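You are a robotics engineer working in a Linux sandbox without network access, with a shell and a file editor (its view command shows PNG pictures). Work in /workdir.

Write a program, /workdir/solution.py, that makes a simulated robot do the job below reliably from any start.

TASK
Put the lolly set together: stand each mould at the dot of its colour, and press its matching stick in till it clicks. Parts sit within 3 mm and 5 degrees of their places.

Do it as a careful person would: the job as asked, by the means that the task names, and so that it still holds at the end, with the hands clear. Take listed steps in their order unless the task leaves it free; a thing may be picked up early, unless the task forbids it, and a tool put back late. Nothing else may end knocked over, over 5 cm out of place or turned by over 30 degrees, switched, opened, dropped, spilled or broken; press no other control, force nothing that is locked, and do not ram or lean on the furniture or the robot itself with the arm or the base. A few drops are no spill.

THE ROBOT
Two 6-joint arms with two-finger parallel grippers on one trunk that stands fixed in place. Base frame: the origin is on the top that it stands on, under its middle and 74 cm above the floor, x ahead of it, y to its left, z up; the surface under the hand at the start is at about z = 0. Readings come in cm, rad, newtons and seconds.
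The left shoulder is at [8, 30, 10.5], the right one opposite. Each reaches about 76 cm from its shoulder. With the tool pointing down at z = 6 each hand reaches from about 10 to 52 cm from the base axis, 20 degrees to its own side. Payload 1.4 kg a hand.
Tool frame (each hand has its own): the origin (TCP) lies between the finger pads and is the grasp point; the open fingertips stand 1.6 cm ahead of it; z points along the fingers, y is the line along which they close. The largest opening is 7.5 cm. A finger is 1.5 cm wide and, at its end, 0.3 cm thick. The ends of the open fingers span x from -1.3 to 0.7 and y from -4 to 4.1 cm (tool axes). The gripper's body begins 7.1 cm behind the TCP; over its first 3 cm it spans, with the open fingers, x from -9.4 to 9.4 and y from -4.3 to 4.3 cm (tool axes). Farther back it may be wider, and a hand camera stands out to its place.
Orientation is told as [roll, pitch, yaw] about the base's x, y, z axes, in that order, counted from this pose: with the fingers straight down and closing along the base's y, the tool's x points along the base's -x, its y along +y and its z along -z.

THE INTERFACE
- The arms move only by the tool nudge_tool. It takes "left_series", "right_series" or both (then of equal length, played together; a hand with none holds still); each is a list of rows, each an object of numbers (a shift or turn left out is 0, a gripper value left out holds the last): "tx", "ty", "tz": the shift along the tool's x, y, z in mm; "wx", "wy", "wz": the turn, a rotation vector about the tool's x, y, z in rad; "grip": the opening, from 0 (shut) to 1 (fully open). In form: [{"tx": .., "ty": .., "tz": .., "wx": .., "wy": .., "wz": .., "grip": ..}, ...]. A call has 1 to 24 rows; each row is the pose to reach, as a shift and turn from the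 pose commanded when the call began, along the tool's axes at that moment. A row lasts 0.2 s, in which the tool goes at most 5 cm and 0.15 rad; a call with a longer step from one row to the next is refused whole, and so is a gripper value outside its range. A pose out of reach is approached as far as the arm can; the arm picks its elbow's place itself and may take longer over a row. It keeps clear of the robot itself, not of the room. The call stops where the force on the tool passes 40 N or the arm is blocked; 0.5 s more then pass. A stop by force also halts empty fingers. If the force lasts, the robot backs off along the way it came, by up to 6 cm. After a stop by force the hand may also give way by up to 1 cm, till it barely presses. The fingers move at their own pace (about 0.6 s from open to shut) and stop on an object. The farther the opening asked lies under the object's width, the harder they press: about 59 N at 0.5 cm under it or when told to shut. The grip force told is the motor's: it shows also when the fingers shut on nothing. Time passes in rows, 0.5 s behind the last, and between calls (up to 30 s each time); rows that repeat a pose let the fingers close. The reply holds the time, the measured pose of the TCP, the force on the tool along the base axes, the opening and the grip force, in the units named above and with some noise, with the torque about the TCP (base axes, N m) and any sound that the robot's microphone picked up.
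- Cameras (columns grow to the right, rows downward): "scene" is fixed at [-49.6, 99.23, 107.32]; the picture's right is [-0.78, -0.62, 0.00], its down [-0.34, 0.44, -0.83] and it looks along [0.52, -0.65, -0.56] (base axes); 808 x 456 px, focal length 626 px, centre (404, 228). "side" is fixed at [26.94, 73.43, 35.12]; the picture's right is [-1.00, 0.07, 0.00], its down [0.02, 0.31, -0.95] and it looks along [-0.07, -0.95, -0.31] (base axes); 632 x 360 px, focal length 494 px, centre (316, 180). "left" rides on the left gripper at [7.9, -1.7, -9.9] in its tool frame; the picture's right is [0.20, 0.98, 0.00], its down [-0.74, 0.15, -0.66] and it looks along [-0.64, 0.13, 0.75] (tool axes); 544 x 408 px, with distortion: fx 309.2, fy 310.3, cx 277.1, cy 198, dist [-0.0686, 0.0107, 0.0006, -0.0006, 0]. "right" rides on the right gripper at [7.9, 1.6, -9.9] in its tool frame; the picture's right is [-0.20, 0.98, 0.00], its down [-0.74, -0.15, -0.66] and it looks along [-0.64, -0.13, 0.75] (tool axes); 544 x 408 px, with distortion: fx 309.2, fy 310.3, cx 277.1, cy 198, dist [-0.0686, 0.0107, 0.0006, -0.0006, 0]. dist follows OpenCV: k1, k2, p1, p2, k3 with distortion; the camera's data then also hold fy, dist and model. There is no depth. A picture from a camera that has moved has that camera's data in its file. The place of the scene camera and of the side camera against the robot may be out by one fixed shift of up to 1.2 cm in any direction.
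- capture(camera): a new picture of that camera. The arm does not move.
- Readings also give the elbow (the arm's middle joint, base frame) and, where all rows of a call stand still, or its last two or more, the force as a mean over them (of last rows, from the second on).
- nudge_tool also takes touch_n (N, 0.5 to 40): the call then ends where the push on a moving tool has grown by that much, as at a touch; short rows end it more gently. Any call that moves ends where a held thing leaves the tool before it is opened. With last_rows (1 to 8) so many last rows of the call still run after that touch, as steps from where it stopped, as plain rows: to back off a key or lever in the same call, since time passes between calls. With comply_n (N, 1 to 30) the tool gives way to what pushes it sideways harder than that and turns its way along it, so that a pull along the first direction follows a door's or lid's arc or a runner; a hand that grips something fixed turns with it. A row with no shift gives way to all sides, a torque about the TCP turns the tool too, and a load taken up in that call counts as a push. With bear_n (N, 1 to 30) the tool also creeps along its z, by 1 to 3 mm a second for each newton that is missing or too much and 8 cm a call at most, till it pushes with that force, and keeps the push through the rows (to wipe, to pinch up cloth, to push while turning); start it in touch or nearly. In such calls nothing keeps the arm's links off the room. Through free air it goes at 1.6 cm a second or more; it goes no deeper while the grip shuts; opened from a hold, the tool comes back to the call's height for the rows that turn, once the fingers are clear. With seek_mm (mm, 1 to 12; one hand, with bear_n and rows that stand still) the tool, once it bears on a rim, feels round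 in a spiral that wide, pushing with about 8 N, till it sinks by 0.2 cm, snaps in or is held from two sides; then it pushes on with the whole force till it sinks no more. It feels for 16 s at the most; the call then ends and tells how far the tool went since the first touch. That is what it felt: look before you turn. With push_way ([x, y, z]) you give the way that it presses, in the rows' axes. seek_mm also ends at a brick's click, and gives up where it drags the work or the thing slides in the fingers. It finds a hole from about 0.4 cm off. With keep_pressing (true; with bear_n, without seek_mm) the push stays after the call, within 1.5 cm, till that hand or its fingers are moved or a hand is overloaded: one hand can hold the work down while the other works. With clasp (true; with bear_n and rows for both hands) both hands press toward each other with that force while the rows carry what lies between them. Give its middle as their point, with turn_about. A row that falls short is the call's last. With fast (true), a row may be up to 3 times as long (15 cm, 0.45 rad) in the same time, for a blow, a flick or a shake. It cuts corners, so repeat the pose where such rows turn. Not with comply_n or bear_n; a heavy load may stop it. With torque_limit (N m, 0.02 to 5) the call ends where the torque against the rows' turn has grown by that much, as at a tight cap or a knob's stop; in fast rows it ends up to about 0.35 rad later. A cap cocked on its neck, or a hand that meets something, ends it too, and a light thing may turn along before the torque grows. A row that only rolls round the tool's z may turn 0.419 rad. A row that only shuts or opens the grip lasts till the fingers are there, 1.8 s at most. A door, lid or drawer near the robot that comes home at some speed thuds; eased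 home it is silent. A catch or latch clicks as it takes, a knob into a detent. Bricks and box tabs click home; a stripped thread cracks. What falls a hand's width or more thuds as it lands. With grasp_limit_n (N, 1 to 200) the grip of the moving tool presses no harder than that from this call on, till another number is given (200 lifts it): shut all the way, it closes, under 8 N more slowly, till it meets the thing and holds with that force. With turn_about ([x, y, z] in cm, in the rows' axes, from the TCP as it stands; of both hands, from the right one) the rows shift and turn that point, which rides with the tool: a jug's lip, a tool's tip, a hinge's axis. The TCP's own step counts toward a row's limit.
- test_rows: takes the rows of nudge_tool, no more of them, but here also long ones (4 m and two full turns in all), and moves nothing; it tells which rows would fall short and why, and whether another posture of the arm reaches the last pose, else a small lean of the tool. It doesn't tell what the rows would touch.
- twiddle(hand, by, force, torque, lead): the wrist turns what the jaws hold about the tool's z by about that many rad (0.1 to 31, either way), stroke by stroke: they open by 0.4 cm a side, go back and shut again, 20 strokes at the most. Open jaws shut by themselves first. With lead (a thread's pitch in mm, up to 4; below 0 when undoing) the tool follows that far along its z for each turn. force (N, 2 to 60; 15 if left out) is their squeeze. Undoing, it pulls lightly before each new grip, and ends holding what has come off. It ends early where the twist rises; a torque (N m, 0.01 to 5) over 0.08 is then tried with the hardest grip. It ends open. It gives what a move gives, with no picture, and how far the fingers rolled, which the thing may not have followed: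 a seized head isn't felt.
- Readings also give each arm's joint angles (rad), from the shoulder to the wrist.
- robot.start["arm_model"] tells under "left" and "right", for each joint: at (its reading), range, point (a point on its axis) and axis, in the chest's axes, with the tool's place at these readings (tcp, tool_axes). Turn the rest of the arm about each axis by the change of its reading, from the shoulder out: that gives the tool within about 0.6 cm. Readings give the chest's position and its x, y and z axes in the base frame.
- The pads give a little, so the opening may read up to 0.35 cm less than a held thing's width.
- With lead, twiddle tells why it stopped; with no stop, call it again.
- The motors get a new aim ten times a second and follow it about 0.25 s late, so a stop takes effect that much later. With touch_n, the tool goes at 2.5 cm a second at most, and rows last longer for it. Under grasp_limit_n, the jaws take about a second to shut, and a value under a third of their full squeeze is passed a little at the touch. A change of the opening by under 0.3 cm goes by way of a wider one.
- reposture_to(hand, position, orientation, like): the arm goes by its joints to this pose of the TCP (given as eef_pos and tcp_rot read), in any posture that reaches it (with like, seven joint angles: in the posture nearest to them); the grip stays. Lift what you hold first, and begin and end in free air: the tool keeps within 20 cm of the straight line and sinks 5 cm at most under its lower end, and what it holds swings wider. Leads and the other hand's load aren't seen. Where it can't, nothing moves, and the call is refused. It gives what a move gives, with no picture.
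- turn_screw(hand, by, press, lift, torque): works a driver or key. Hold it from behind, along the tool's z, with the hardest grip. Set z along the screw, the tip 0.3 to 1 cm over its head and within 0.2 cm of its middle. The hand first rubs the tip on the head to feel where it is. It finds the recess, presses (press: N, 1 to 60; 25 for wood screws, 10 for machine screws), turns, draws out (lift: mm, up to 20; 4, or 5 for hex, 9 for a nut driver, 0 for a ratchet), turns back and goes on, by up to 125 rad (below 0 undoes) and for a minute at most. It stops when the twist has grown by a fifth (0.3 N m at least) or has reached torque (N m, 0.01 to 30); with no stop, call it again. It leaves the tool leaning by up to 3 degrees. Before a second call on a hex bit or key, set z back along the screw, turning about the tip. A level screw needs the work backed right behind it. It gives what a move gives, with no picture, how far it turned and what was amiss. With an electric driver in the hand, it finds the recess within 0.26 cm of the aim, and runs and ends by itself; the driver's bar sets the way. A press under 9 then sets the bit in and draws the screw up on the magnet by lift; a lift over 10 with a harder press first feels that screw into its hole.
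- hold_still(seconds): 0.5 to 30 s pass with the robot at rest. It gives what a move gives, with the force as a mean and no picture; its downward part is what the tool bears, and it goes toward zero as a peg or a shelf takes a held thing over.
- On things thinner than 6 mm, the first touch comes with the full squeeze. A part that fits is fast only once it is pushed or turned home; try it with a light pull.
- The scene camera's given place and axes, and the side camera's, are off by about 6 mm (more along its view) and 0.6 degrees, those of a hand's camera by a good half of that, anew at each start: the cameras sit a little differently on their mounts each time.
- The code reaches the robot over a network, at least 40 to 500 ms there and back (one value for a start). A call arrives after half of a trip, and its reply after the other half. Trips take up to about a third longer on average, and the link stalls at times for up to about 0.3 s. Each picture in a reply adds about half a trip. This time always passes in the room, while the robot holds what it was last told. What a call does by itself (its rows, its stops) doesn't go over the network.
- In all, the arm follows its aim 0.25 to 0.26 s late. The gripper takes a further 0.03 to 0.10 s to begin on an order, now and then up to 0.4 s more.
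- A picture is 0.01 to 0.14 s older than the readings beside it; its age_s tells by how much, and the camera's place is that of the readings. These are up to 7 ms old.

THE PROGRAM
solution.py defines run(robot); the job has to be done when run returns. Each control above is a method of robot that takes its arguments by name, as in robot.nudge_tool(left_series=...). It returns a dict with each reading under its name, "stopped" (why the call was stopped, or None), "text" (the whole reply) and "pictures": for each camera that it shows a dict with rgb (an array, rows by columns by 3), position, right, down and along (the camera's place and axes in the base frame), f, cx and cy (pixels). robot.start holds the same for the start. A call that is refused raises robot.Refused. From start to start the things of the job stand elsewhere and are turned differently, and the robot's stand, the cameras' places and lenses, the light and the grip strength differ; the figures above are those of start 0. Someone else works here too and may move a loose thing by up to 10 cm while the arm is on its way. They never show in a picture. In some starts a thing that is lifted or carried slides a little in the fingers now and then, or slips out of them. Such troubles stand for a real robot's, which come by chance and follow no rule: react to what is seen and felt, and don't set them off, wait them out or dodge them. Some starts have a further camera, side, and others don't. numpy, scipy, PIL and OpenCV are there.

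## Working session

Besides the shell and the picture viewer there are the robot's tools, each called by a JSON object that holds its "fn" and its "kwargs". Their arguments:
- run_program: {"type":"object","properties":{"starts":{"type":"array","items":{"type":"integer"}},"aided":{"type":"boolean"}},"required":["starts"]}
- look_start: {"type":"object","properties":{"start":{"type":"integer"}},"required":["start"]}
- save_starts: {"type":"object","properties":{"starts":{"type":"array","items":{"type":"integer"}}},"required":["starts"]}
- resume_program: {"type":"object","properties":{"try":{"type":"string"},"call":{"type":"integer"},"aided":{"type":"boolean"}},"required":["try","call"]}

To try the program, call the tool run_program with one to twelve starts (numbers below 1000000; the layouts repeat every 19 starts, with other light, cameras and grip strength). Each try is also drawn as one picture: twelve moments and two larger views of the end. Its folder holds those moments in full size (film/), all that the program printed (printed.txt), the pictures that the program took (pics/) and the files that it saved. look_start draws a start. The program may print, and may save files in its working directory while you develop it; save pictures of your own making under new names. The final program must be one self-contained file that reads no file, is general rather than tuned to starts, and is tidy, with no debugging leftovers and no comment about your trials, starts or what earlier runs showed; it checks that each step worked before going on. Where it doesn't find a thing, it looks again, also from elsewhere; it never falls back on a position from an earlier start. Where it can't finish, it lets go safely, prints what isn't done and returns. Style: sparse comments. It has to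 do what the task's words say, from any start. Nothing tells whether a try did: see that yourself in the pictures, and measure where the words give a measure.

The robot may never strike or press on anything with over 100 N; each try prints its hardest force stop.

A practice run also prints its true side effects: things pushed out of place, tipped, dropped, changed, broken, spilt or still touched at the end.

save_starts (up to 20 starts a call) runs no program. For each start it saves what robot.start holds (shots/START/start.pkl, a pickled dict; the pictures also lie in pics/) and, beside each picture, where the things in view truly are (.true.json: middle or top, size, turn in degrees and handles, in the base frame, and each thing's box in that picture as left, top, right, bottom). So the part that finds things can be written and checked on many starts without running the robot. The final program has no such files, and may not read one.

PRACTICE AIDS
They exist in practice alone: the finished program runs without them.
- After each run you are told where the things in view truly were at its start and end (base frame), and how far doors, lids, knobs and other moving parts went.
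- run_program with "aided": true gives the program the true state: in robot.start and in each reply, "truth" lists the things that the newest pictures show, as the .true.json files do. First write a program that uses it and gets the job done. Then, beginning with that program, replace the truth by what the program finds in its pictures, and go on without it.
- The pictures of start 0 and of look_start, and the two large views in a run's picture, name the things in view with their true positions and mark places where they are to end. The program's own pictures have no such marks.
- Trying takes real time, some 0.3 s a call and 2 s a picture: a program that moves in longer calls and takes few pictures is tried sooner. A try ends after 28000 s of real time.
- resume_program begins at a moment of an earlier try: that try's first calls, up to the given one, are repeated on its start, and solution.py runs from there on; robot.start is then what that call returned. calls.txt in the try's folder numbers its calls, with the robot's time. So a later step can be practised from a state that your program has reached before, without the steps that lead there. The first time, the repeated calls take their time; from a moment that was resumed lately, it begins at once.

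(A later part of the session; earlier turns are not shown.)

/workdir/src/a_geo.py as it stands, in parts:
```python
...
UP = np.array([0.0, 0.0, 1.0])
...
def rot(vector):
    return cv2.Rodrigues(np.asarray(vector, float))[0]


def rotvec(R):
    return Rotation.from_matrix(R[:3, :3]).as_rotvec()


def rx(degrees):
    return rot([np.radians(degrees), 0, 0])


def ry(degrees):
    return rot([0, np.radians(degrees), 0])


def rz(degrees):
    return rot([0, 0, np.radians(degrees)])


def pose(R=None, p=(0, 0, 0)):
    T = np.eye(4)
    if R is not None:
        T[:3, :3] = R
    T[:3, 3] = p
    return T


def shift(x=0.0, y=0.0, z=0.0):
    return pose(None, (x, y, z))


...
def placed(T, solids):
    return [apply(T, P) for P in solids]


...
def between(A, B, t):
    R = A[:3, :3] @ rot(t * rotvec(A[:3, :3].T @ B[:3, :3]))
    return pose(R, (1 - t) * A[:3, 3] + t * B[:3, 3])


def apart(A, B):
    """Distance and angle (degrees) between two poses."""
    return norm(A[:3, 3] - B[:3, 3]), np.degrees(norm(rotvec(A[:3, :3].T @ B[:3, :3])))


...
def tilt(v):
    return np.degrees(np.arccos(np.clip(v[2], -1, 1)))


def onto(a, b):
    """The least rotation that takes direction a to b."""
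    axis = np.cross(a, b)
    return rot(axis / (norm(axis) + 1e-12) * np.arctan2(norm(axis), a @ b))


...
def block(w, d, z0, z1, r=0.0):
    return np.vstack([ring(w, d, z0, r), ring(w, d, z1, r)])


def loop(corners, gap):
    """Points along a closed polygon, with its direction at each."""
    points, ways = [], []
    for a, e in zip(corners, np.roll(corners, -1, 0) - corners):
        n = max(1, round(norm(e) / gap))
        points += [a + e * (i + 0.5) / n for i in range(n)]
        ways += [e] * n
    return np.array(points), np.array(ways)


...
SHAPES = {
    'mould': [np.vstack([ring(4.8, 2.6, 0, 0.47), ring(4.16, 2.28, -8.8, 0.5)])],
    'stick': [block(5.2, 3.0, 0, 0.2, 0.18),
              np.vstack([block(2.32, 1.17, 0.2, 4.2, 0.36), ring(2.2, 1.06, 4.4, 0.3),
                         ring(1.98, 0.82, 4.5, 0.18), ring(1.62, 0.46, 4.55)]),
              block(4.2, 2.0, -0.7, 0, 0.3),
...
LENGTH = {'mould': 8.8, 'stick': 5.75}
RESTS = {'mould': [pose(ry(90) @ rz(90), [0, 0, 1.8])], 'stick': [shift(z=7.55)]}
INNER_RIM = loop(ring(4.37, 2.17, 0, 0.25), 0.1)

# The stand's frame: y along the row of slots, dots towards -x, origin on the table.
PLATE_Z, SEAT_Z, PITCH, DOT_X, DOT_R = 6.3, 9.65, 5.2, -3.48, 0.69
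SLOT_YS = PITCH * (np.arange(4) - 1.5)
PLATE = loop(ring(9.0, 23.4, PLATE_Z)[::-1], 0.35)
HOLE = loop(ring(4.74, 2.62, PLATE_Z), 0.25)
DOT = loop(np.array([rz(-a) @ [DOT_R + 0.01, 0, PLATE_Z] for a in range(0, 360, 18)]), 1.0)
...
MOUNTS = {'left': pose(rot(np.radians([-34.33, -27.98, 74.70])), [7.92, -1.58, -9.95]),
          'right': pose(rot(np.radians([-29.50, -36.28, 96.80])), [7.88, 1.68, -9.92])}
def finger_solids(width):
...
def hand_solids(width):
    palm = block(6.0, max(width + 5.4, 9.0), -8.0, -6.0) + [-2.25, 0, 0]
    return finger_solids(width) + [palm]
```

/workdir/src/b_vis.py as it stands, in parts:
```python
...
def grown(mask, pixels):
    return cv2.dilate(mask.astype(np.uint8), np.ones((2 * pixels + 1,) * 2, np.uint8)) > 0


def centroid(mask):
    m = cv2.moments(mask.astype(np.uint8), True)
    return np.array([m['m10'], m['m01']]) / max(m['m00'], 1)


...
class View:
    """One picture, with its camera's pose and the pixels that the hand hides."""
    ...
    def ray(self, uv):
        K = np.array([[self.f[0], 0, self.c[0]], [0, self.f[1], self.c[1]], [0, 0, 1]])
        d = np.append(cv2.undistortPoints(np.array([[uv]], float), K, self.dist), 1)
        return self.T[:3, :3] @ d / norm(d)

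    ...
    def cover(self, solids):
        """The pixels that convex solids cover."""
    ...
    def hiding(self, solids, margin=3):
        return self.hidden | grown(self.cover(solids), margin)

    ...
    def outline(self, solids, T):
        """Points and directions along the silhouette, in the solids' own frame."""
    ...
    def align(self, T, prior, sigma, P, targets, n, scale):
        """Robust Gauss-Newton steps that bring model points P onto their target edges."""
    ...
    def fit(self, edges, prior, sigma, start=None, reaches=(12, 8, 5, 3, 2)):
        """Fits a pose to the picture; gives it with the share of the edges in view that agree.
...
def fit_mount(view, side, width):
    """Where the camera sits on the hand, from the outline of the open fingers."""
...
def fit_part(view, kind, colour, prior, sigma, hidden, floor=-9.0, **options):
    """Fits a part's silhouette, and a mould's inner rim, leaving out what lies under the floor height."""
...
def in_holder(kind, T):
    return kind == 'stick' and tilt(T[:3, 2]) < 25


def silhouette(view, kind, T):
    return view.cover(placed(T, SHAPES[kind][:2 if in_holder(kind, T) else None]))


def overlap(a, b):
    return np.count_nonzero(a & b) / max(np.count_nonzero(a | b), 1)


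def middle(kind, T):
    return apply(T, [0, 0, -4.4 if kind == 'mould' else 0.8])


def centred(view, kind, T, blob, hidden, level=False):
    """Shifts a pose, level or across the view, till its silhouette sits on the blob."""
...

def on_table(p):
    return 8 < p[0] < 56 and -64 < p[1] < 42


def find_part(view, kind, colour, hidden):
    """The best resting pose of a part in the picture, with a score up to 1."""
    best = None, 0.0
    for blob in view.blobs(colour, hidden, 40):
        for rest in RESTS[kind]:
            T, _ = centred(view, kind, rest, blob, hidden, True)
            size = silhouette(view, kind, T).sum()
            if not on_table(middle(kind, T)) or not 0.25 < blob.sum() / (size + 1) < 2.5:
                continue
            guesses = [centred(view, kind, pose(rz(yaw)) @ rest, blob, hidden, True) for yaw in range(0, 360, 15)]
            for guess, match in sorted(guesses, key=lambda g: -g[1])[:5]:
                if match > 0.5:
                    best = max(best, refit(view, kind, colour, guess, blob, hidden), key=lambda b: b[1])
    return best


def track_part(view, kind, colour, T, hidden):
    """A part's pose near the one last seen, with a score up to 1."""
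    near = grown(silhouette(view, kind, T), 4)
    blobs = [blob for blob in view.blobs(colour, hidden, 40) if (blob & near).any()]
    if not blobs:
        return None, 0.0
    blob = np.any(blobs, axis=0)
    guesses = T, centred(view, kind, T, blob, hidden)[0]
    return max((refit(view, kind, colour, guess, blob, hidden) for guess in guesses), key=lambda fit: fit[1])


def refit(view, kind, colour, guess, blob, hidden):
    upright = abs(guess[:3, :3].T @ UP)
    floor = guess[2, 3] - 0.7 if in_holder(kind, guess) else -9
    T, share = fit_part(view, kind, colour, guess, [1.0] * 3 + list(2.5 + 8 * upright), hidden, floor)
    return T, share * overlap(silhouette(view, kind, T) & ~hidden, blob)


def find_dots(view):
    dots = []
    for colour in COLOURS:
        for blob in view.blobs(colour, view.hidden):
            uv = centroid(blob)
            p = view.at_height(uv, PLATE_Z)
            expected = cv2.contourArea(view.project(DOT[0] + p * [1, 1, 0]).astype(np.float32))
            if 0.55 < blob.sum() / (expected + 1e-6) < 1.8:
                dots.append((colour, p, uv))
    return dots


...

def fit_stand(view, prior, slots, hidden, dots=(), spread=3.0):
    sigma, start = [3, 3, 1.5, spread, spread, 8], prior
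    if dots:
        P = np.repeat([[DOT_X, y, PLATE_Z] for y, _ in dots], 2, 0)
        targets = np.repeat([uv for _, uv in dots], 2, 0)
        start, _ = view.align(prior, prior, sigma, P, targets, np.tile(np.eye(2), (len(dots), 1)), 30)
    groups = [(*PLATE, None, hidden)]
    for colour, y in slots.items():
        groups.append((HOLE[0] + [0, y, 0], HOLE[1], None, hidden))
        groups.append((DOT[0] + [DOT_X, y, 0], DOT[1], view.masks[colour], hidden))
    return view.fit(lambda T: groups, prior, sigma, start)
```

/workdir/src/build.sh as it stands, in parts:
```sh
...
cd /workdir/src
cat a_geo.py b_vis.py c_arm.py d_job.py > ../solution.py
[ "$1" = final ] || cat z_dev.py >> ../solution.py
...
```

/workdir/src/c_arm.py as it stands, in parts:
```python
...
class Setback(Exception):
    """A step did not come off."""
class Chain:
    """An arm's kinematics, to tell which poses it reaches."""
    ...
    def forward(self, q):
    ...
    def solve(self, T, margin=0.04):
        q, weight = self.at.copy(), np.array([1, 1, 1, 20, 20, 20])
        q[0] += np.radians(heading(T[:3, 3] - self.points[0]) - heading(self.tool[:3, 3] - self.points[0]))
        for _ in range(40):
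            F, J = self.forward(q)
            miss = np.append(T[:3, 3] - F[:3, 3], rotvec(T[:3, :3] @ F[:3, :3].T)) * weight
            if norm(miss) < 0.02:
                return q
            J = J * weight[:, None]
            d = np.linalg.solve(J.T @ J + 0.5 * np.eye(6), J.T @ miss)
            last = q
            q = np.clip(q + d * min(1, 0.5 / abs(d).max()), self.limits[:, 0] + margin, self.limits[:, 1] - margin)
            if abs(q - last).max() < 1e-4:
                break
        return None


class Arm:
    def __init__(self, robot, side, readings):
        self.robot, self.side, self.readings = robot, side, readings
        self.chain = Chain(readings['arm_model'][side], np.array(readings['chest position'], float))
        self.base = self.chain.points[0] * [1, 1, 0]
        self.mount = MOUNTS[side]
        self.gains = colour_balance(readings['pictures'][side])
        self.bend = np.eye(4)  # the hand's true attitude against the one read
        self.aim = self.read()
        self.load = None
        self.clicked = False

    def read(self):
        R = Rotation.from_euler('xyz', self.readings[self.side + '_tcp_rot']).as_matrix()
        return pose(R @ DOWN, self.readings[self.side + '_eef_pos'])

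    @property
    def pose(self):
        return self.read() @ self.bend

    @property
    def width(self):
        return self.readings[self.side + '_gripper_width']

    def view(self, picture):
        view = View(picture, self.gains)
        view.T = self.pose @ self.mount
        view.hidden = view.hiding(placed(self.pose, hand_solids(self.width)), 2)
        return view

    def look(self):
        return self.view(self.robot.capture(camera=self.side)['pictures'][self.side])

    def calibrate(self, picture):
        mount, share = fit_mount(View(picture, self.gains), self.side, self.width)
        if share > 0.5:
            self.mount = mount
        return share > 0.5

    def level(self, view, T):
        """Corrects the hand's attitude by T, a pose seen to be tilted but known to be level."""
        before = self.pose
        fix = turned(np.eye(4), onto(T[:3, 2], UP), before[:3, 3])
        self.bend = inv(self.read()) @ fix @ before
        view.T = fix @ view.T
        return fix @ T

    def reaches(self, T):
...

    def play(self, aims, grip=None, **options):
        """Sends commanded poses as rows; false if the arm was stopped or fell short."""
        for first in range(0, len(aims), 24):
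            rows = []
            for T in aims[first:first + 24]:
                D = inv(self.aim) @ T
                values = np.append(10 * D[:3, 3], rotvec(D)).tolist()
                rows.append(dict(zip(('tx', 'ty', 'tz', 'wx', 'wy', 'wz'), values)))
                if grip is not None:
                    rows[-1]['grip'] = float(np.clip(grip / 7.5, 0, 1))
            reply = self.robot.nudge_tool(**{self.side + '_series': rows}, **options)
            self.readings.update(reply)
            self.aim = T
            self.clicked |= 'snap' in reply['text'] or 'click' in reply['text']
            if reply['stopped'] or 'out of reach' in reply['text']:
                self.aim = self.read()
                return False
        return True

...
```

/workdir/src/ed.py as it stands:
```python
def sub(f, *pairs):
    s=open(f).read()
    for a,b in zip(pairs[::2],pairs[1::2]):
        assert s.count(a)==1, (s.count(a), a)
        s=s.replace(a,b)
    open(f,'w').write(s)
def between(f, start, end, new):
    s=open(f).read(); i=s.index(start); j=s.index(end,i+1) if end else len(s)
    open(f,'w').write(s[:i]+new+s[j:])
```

View /workdir/v/a.png

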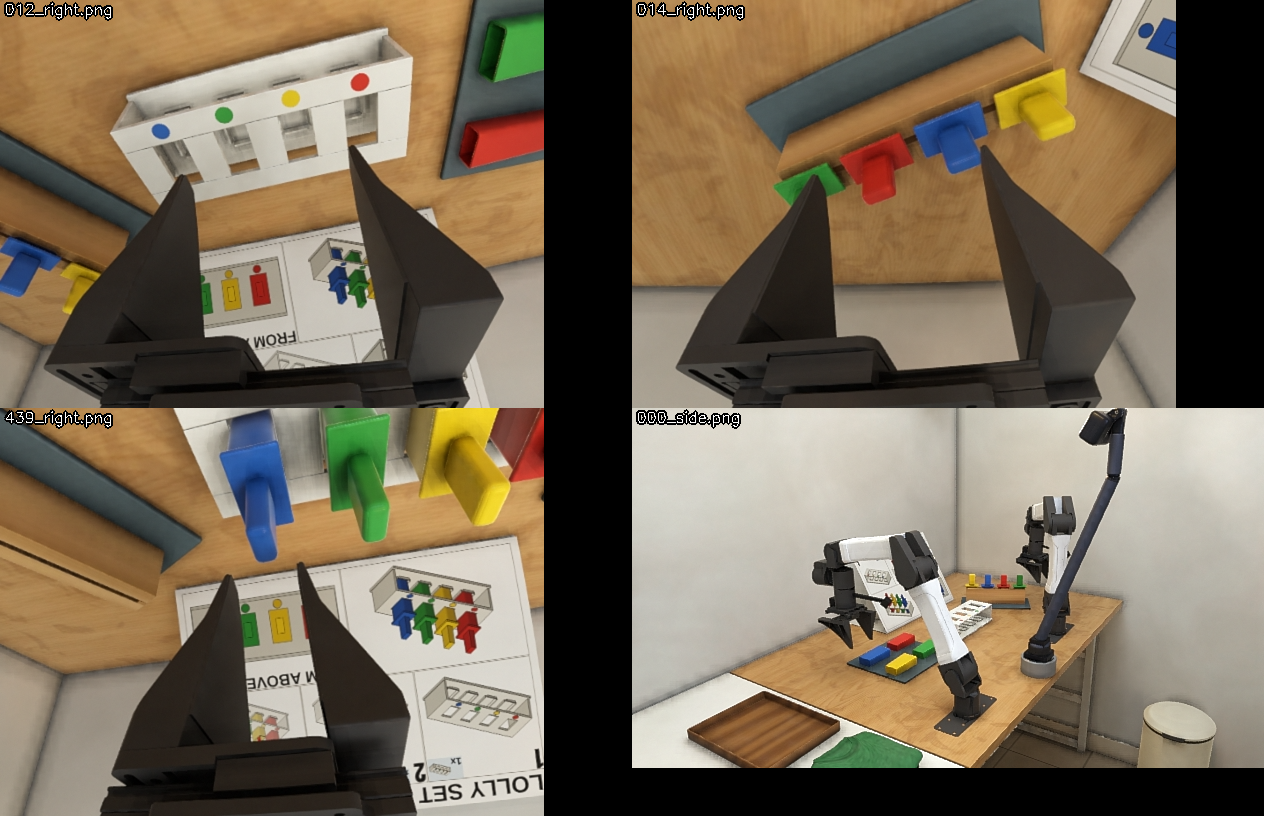

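```bash
cd /workdir/src && cp -r ../src ../src_v1 && python - <<'E'
from ed import *
sub('a_geo.py',
"INNER_RIM = ", """ATTITUDES = ([rz(yaw) @ rx(tip) for tip in (0, 180) for yaw in range(0, 180, 15)] +
             [rz(yaw) @ rx(tip) @ rz(roll) for tip in (25, 45, 60, 75, 90, 105, 120, 135)
              for yaw in range(0, 360, 15) for roll in (0, 45, 90, 135)])
INNER_RIM = """,
"\n# The stand's frame", "RAIL = block(6.4, 3.0, -7.55, -0.75)  # the holder under a stick\n\n# The stand's frame",
"def loop(corners, gap):", '''def filled(solids):
    """Points spread over and through convex solids."""
    return np.vstack([(P[:, None] * t + P * (1 - t)).reshape(-1, 3) for P in solids for t in (0.25, 0.5)])


def loop(corners, gap):''')
s=open('a_geo.py').read().rstrip('\n')+'''


def hand_points(width):
    body = [[x, y, -7.1] for x in np.linspace(-9.4, 9.4, 20) for y in np.linspace(-4.3, 4.3, 10)]
    return np.vstack([filled(finger_solids(width)), body])


class Relief:
    """The height of solids over the table, widened by a margin."""
    CORNER, CELL, CELLS = np.array([-20, -90]), 0.2, np.array([500, 900])

    def __init__(self, solids, margin, floor):
        heights = np.full(self.CELLS[::-1], floor, np.float32)
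        for P in sorted(solids, key=lambda P: P[:, 2].max()):
            cv2.fillConvexPoly(heights, cv2.convexHull(self.cells(P)), max(P[:, 2].max(), floor))
        size = 2 * round(margin / self.CELL) + 1
        self.heights = cv2.dilate(heights, cv2.getStructuringElement(cv2.MORPH_ELLIPSE, (size, size)))

    def cells(self, P):
        return np.clip(np.round((P[:, :2] - self.CORNER) / self.CELL), 0, self.CELLS - 1).astype(np.int32)

    def clearance(self, P):
        u, v = self.cells(P).T
        return (P[:, 2] - self.heights[v, u]).min()


'''
open('a_geo.py','w').write(s)

between('b_vis.py', "def on_table(p):", "def find_dots(", '''def on_table(p):
    return 5 < p[0] < 55 and -66 < p[1] < 44


def refit(view, kind, colour, guess, blob, hidden, spread=2.5):
    """Fits a pose to a blob; the score, up to 1, weighs both its edges and its area."""
    upright = abs(guess[:3, :3].T @ UP)
    floor = guess[2, 3] - 0.7 if in_holder(kind, guess) else -9
    if kind == 'mould' and tilt(guess[:3, 2]) < 25 and abs(guess[2, 3] - SEAT_Z - 1) < 2:
        floor = PLATE_Z
    T, share = fit_part(view, kind, colour, guess, [1.0] * 3 + list(spread + 8 * upright), hidden, floor)
    return T, share * overlap(silhouette(view, kind, T) & ~hidden, blob)


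def best_of(fits):
    return max(fits, key=lambda fit: fit[1], default=(None, 0.0))


def find_part(view, kind, colour, hidden):
    """The best pose in the picture for a part that rests as it was laid out."""
    fits = []
    for blob in view.blobs(colour, hidden, 40):
        T, _ = centred(view, kind, RESTS[kind], blob, hidden, True)
        if on_table(middle(kind, T)) and 0.25 < blob.sum() / (silhouette(view, kind, T).sum() + 1) < 2.5:
            guesses = [centred(view, kind, pose(rz(yaw)) @ RESTS[kind], blob, hidden, True)
                       for yaw in range(0, 360, 15)]
            fits += [refit(view, kind, colour, guess, blob, hidden)
                     for guess, match in sorted(guesses, key=lambda g: -g[1])[:5] if match > 0.5]
    return best_of(fits)


def track_part(view, kind, colour, T, hidden):
    """A part's pose near the one last seen."""
    near = grown(silhouette(view, kind, T), 6)
    blobs = [blob for blob in view.blobs(colour, hidden, 40) if (blob & near).any()]
    if not blobs:
        return None, 0.0
    blob = np.any(blobs, axis=0)
    guesses = T, centred(view, kind, T, blob, hidden)[0]
    return best_of(refit(view, kind, colour, guess, blob, hidden) for guess in guesses)


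def crossing(sights):
    """The point nearest to the rays through the blobs' middles."""
    rays = [(view.T[:3, 3], view.ray(centroid(blob))) for view, blob, _ in sights]
    across = [np.eye(3) - np.outer(d, d) for _, d in rays]
    return np.linalg.solve(sum(across), sum(A @ eye for A, (eye, _) in zip(across, rays)))


def solve_part(sights, kind, colour):
    """A part's pose, however it lies, from sights of it (view, blob, hidden) from several sides."""
    centre = crossing(sights)
    guesses = [pose(R, centre - R @ middle(kind, np.eye(4))) for R in ATTITUDES]
    for n, keep in zip(range(1, len(sights) + 1), (120, 24, 12)):
        guesses.sort(key=lambda T: -sum(centred(view, kind, T, *rest)[1] for view, *rest in sights[:n]))
        del guesses[keep:]
    fits = []
    for T in guesses:
        for spread in (8, 1):
            scores = []
            for view, blob, hidden in sights[::-1]:
                T, score = refit(view, kind, colour, centred(view, kind, T, blob, hidden)[0], blob, hidden, spread)
                scores.append(score)
        fits.append((T, np.mean(scores)))
    return best_of(fits)


''')
between('b_vis.py', "def fit_stand(", None, '''def fit_stand(view, prior, slots, seated, hidden, dots):
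    """Fits the stand's plate, holes and dots, and the parts seated in it (solids by colour)."""
    sigma, start = [3, 3, 1.5, 3, 3, 8], prior
    if dots:
        P = np.repeat([[DOT_X, y, PLATE_Z] for y, _ in dots], 2, 0)
        targets = np.repeat([uv for _, uv in dots], 2, 0)
        start, _ = view.align(prior, prior, sigma, P, targets, np.tile(np.eye(2), (len(dots), 1)), 30)

    def edges(T):
        behind = hidden | grown(view.cover(placed(T, sum(seated.values(), []))), 4)
        groups = [(*PLATE, None, behind)]
        for colour, y in slots.items():
            groups.append((HOLE[0] + [0, y, 0], HOLE[1], None, behind))
            groups.append((DOT[0] + [DOT_X, y, 0], DOT[1], view.masks[colour], behind))
        for colour, solids in seated.items():
            P, D = (part[::3] for part in view.outline(solids, T))
            k = P[:, 2] > PLATE_Z + 0.3
            groups.append((P[k], D[k], view.masks[colour], hidden))
        return groups

    return view.fit(edges, prior, sigma, start, (12, 8, 5, 3, 2) if dots else (20, 12, 8, 5, 3, 2))


''')
sub('a_geo.py', "RESTS = {'mould': [pose(ry(90) @ rz(90), [0, 0, 1.8])], 'stick': [shift(z=7.55)]}", "RESTS = {'mould': pose(rx(90), [0, 0, 1.8]), 'stick': shift(z=7.55)}")

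sub('c_arm.py',
"        q, weight = self.at.copy(), np.array([1, 1, 1, 20, 20, 20])\n",
"        q, weight = np.append(self.at[:5], 0), np.array([1, 1, 1, 20, 20, 20])\n",
"        self.mount = MOUNTS[side]\n", "        self.mount, self.calibrated = MOUNTS[side], False\n",
"        self.load = None\n", "        self.load, self.held_width = None, 0.0  # the load is (kind, colour, its pose in the tool)\n")
between('c_arm.py', "    def view(self, picture):", "    def level(", '''    @property
    def joints(self):
        return np.array(self.readings[self.side + '_joint angles'])[Chain.JOINTS]

    def points(self):
        """Points on the hand and its load, in the tool's frame."""
        load = [filled(placed(self.load[2], SHAPES[self.load[0]]))] if self.load else []
        return np.vstack([hand_points(self.width)] + load)

    def calibrate(self, picture):
        if not self.calibrated and self.width > 7:
            mount, share = fit_mount(View(picture, self.gains), self.side, self.width)
            if share > 0.5:
                self.mount, self.calibrated = mount, True

    def look(self):
        picture = self.robot.capture(camera=self.side)['pictures'][self.side]
        self.calibrate(picture)
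        view = View(picture, self.gains)
        view.T = self.pose @ self.mount
        view.hidden = view.hiding(placed(self.pose, hand_solids(self.width)), 2)
        return view

''')
between('c_arm.py', "    def play(", None, '''    def route(self, goal):
        """Poses on the way to the goal by the joints, which keeps the wrist in its range."""
        start, end = self.joints, self.chain.solve(goal @ inv(self.bend))
        if end is None:
            raise Setback(f'the {self.side} hand cannot reach {np.round(goal[:3, 3])}')
        distance, angle = apart(self.pose, goal)
        steps = np.linspace(0, 1, int(max(distance / 3, angle / 14, abs(end - start).max() / 0.4)) + 2)
        return [self.chain.forward(start + t * (end - start))[0] @ self.bend for t in steps]

    def play(self, aims, grip=None):
        """Sends commanded poses as rows; false if the arm fell short."""
        for first in range(0, len(aims), 24):
            rows = []
            for T in aims[first:first + 24]:
                D = inv(self.aim) @ T
                values = np.append(10 * D[:3, 3], rotvec(D)).tolist()
                rows.append(dict(zip(('tx', 'ty', 'tz', 'wx', 'wy', 'wz'), values)))
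                if grip is not None:
                    rows[-1]['grip'] = float(np.clip(grip / 7.5, 0, 1))
            reply = self.robot.nudge_tool(**{self.side + '_series': rows})
            self.readings.update(reply)
            short = reply['stopped'] or 'out of reach' in reply['text']
            self.aim = self.read() if short else T
            self.clicked |= 'snap' in reply['text'] or 'click' in reply['text']
            if self.load and self.width < self.held_width / 2 - 0.2:
                self.load = None
                raise Setback(f'a part has slipped out of the {self.side} hand')
            if reply['stopped']:
                raise Setback(f'the {self.side} arm was stopped: {reply["stopped"]}')
            if short:
                return False
        return True

    def line(self, start, end, step):
        distance, angle = apart(start, end)
        n = int(max(1, np.ceil(distance / step), np.ceil(angle / 7)))
        return [between(start, end, (i + 1) / n) for i in range(n)]

    def move(self, *goals, step=3.0, grip=None):
        aims = [self.aim]
        for goal in goals:
            aims += self.line(aims[-1], goal @ inv(self.bend), step)
        self.play(aims[1:] + aims[-1:], grip)
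        distance, angle = apart(self.pose, goals[-1])
        if distance > 3 or angle > 10:
            raise Setback(f'the {self.side} hand did not arrive')

    def nudge(self, goal, firm=1.0):
        """Moves by what is missing to the goal, which takes up the arm's sag and lag."""
        now, target = self.read(), goal @ inv(self.bend)
        most = firm * np.array([0.5, 0.5, 0.9])
        lead = np.clip(self.aim[:3, 3] - now[:3, 3], -most, most)
        twist = np.clip(rotvec(self.aim[:3, :3] @ now[:3, :3].T), -0.03 * firm, 0.03 * firm)
        aim = pose(rot(twist) @ target[:3, :3], target[:3, 3] + lead)
        return self.play(self.line(self.aim, aim, 1.0) + [aim])

    def reach_to(self, goal):
        if apart(self.pose, goal)[0] > 1:
            self.move(goal, step=1.5)
        for _ in range(3):
            distance, angle = apart(self.pose, goal)
            if distance < 0.15 and angle < 1 or not self.nudge(goal):
                break

    def open(self, width):
        self.load = None
        self.play([self.aim] * 4, width)

    def take(self, kind, colour, T, girth):
        """Shuts the fingers on a part at T, which squares it between the pads."""
        grip, opening = inv(self.pose) @ T, self.width
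        across = max(grip[:3, :2].T, key=lambda axis: abs(axis[1]))
        grip = pose(onto(across, np.array([0, np.sign(across[1]), 0]))) @ grip
        grip[1, 3] = 0
        self.play([self.aim] * 5, 0)
        if not girth - 0.9 < self.width < girth + 0.4:
            self.open(opening)
            raise Setback(f'the {self.side} hand missed the {colour} {kind}')
        self.load, self.held_width = (kind, colour, grip), self.width


''')
E
grep -h "load [01]" ../runs/01[01]_*/trace.txt | sed 's/.*tool in part//; s/raw.*//' | awk '!s[$0]++' | tr -d '[]' | awk '{printf "%s,%s,%s:%d,%d,%d  ", $1,$2,$3,$4,$5,$6}' | fold -w 220 | head -40
```

```text
0.01,0.85,-6.93:-79,-80,-61  0.07,0.,-0.49:0,-9,0  0.02,0.68,-6.78:-79,-80,-61  -0.18,0.01,-0.29:0,-8,0  0.01,0.77,-6.87:-79,-80,-61  0.33,-0.01,-0.55:0,-11,0  -0.02,0.78,-6.77:-78,-79,-61  0.01,0.8,-6.8:-80,-81,-60  0.0
2,-0.,-0.46:0,-9,0  0.04,0.56,-6.66:-80,-81,-60  -0.03,0.,-0.35:0,-8,0  -0.01,0.78,-6.99:-80,-81,-60  0.3,-0.01,-0.61:0,-11,0  -0.04,0.72,-6.82:-79,-80,-61  0.,0.9,-6.6:-79,-79,-62  0.06,-0.01,-0.23:0,-9,0  0.02,0.75,-6.
68:-79,-79,-61  0.12,-0.01,-0.27:0,-9,0  -0.02,1.09,-6.71:-78,-78,-62  -0.14,-0.01,-0.27:0,-10,0  0.02,0.64,-6.76:-83,-83,-58  0.05,0.02,-0.57:0,-10,0  -0.16,-0.01,2.99:0,-15,0  0.02,0.01,2.97:25,0,178  0.18,-0.01,2.98:-
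24,0,-178  0.1,-0.,3.31:-19,0,-178  0.17,0.,3.06:0,-15,0  0.01,0.77,-6.69:-79,-79,-61  -0.04,-0.01,-0.46:0,-10,0  0.02,0.85,-6.6:-79,-80,-61  0.06,-0.,-0.42:0,-9,0  -0.01,1.11,-6.85:-79,-79,-61  -0.15,-0.,-0.38:0,-9,0  -
0.05,0.82,-6.76:-79,-79,-61  0.11,0.,-0.41:0,-10,0  0.,0.72,-6.87:-81,-81,-60  -0.,0.72,-7.07:-83,-82,-59  -0.01,-0.,-0.32:0,-9,0  0.03,0.55,-6.68:-81,-82,-59  -0.24,0.01,-0.26:0,-8,0  0.01,0.77,-6.7:-79,-79,-61  0.12,-0
.,-0.41:0,-10,0  0.02,0.86,-6.66:-79,-80,-61  -0.05,-0.,-0.33:0,-9,0  -0.01,0.78,-6.81:-78,-79,-61  -0.01,0.96,-6.76:-92,-93,-49  -0.02,0.02,-0.46:0,-9,0  -0.02,0.81,-6.76:-79,-79,-61  0.2,0.03,-0.54:0,-10,0  0.06,0.03,-
0.54:0,-14,0  -0.06,0.,2.82:0,-15,0  -0.11,-0.01,3.26:0,-16,0  0.17,-0.01,3.69:0,-14,0  -0.01,0.02,3.03:0,-15,0  0.06,0.,2.89:0,-15,0  0.01,0.73,-6.72:-79,-80,-61  -0.,0.01,-0.43:0,-9,0  0.05,0.74,-6.65:-79,-80,-61  0.,0
.01,-0.36:0,-9,0  -0.05,0.01,-0.62:0,-2,0  -0.01,0.01,-0.34:0,-9,0  0.01,0.84,-6.73:-79,-80,-61  -0.05,0.01,-0.4:0,-9,0  -0.02,0.84,-6.76:-78,-79,-61  0.21,0.01,-0.25:0,-9,0  -0.,0.03,2.85:0,-15,0  -0.08,0.03,2.93:0,-16,
0  0.18,0.01,2.83:0,-15,0  -0.01,0.02,2.6:0,-15,0  0.,0.81,-6.46:-79,-78,-62  0.16,-0.01,-0.39:0,-10,0  0.03,0.66,-6.63:-79,-79,-62  0.01,0.64,-6.72:-82,-81,-59  0.09,-0.,-0.35:0,-10,0  -0.01,0.83,-6.7:-78,-78,-62  0.17,
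0.01,-0.34:0,-10,0  -0.02,0.7,-6.75:-80,-78,-61  -0.,-0.01,-0.5:0,-10,0  -0.12,-0.01,-1.:0,-12,0  -0.11,0.02,3.02:0,-15,0  -0.09,0.,2.9:0,-15,0  0.09,0.03,2.89:0,-15,0  0.08,0.03,3.2:0,-13,0  -0.11,0.01,2.94:0,-15,0  -0.
,0.72,-6.7:-78,-77,-63  0.13,-0.01,-0.44:0,-9,0  0.02,0.75,-6.62:-77,-77,-63  0.07,-0.01,-0.33:0,-9,0  0.,0.91,-6.65:-77,-76,-64  0.03,0.01,-0.45:0,-9,0  -0.01,0.89,-6.66:-78,-77,-63  0.4,-0.02,-0.94:-1,-12,0  0.14,0.,3.
17:0,-16,0  -0.07,0.03,2.81:0,-16,0  0.04,0.03,2.79:0,-15,0  0.09,0.04,2.75:0,-12,0  0.06,0.02,2.88:0,-15,0  0.01,0.8,-6.64:-78,-78,-63  0.06,-0.02,-0.42:0,-9,0  0.,-0.02,-0.54:0,-11,0  0.04,0.89,-6.58:-80,-81,-60  0.01,
-0.,-0.46:0,-9,0  0.01,0.6,-6.63:-80,-81,-60  0.07,-0.,-0.5:0,-10,0  0.04,0.67,-6.89:-81,-82,-60  -0.16,0.,-0.37:0,-9,0  -0.01,1.02,-6.83:-80,-80,-60  -0.02,0.01,-0.26:0,-9,0  -0.08,0.02,2.86:0,-15,0  -0.18,-0.,3.01:0,-1
6,0  0.07,0.02,2.9:0,-15,0  0.09,0.02,2.86:0,-12,0  -0.01,0.01,2.86:0,-15,0  0.02,0.82,-6.68:-79,-80,-61  -0.17,0.,-0.37:0,-9,0  0.03,0.84,-6.72:-79,-80,-61  -0.03,0.,-0.46:0,-9,0  -0.12,0.,-0.51:0,-6,0  -0.05,0.,-0.43:0
,-9,0  -0.01,0.79,-6.68:-79,-79,-61  -0.12,0.01,-0.48:0,-9,0  0.,0.95,-6.77:-79,-79,-61  -0.28,0.01,-0.42:0,-9,0  -0.24,0.01,-0.6:0,-5,0  -0.21,0.,-0.87:0,-1,0  -0.24,0.01,-0.45:0,-9,0  -0.24,0.01,-0.6:0,-6,0  -0.34,0.01
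,-0.36:0,-9,0  0.16,-0.03,2.84:-25,0,-178  0.01,0.7,-6.76:-81,-81,-60  0.05,-0.01,-0.41:0,-10,0  0.02,0.56,-6.61:-81,-82,-59  -0.23,-0.,-0.37:0,-8,0  -0.01,0.76,-6.68:-81,-81,-60  0.11,0.01,-0.35:0,-10,0  -0.01,0.01,-0.5
:0,-13,0  0.01,0.78,-6.87:-81,-81,-60  0.16,-0.02,-0.45:0,-11,0  0.16,0.,-0.59:0,-14,0  0.01,0.03,2.84:0,-15,0  -0.13,-0.02,2.94:0,-16,0  0.02,0.03,2.86:0,-15,0  -0.14,0.02,2.97:0,-13,0  -0.04,0.,2.79:0,-15,0  -0.,0.86,-
6.65:-79,-79,-61  0.09,-0.02,-0.37:0,-10,0  0.01,0.76,-6.67:-79,-79,-61  -0.02,-0.02,-0.4:0,-10,0  0.,0.87,-6.55:-79,-79,-62  0.1,-0.01,-0.4:0,-10,0  -0.02,0.77,-6.74:-79,-79,-61  -0.05,-0.02,-0.37:0,-9,0  -0.16,-0.01,3.
14:0,-16,0  0.03,-0.02,2.84:0,-16,0  -0.12,-0.01,2.73:0,-15,0  0.,0.02,3.06:-25,-1,-177  
```

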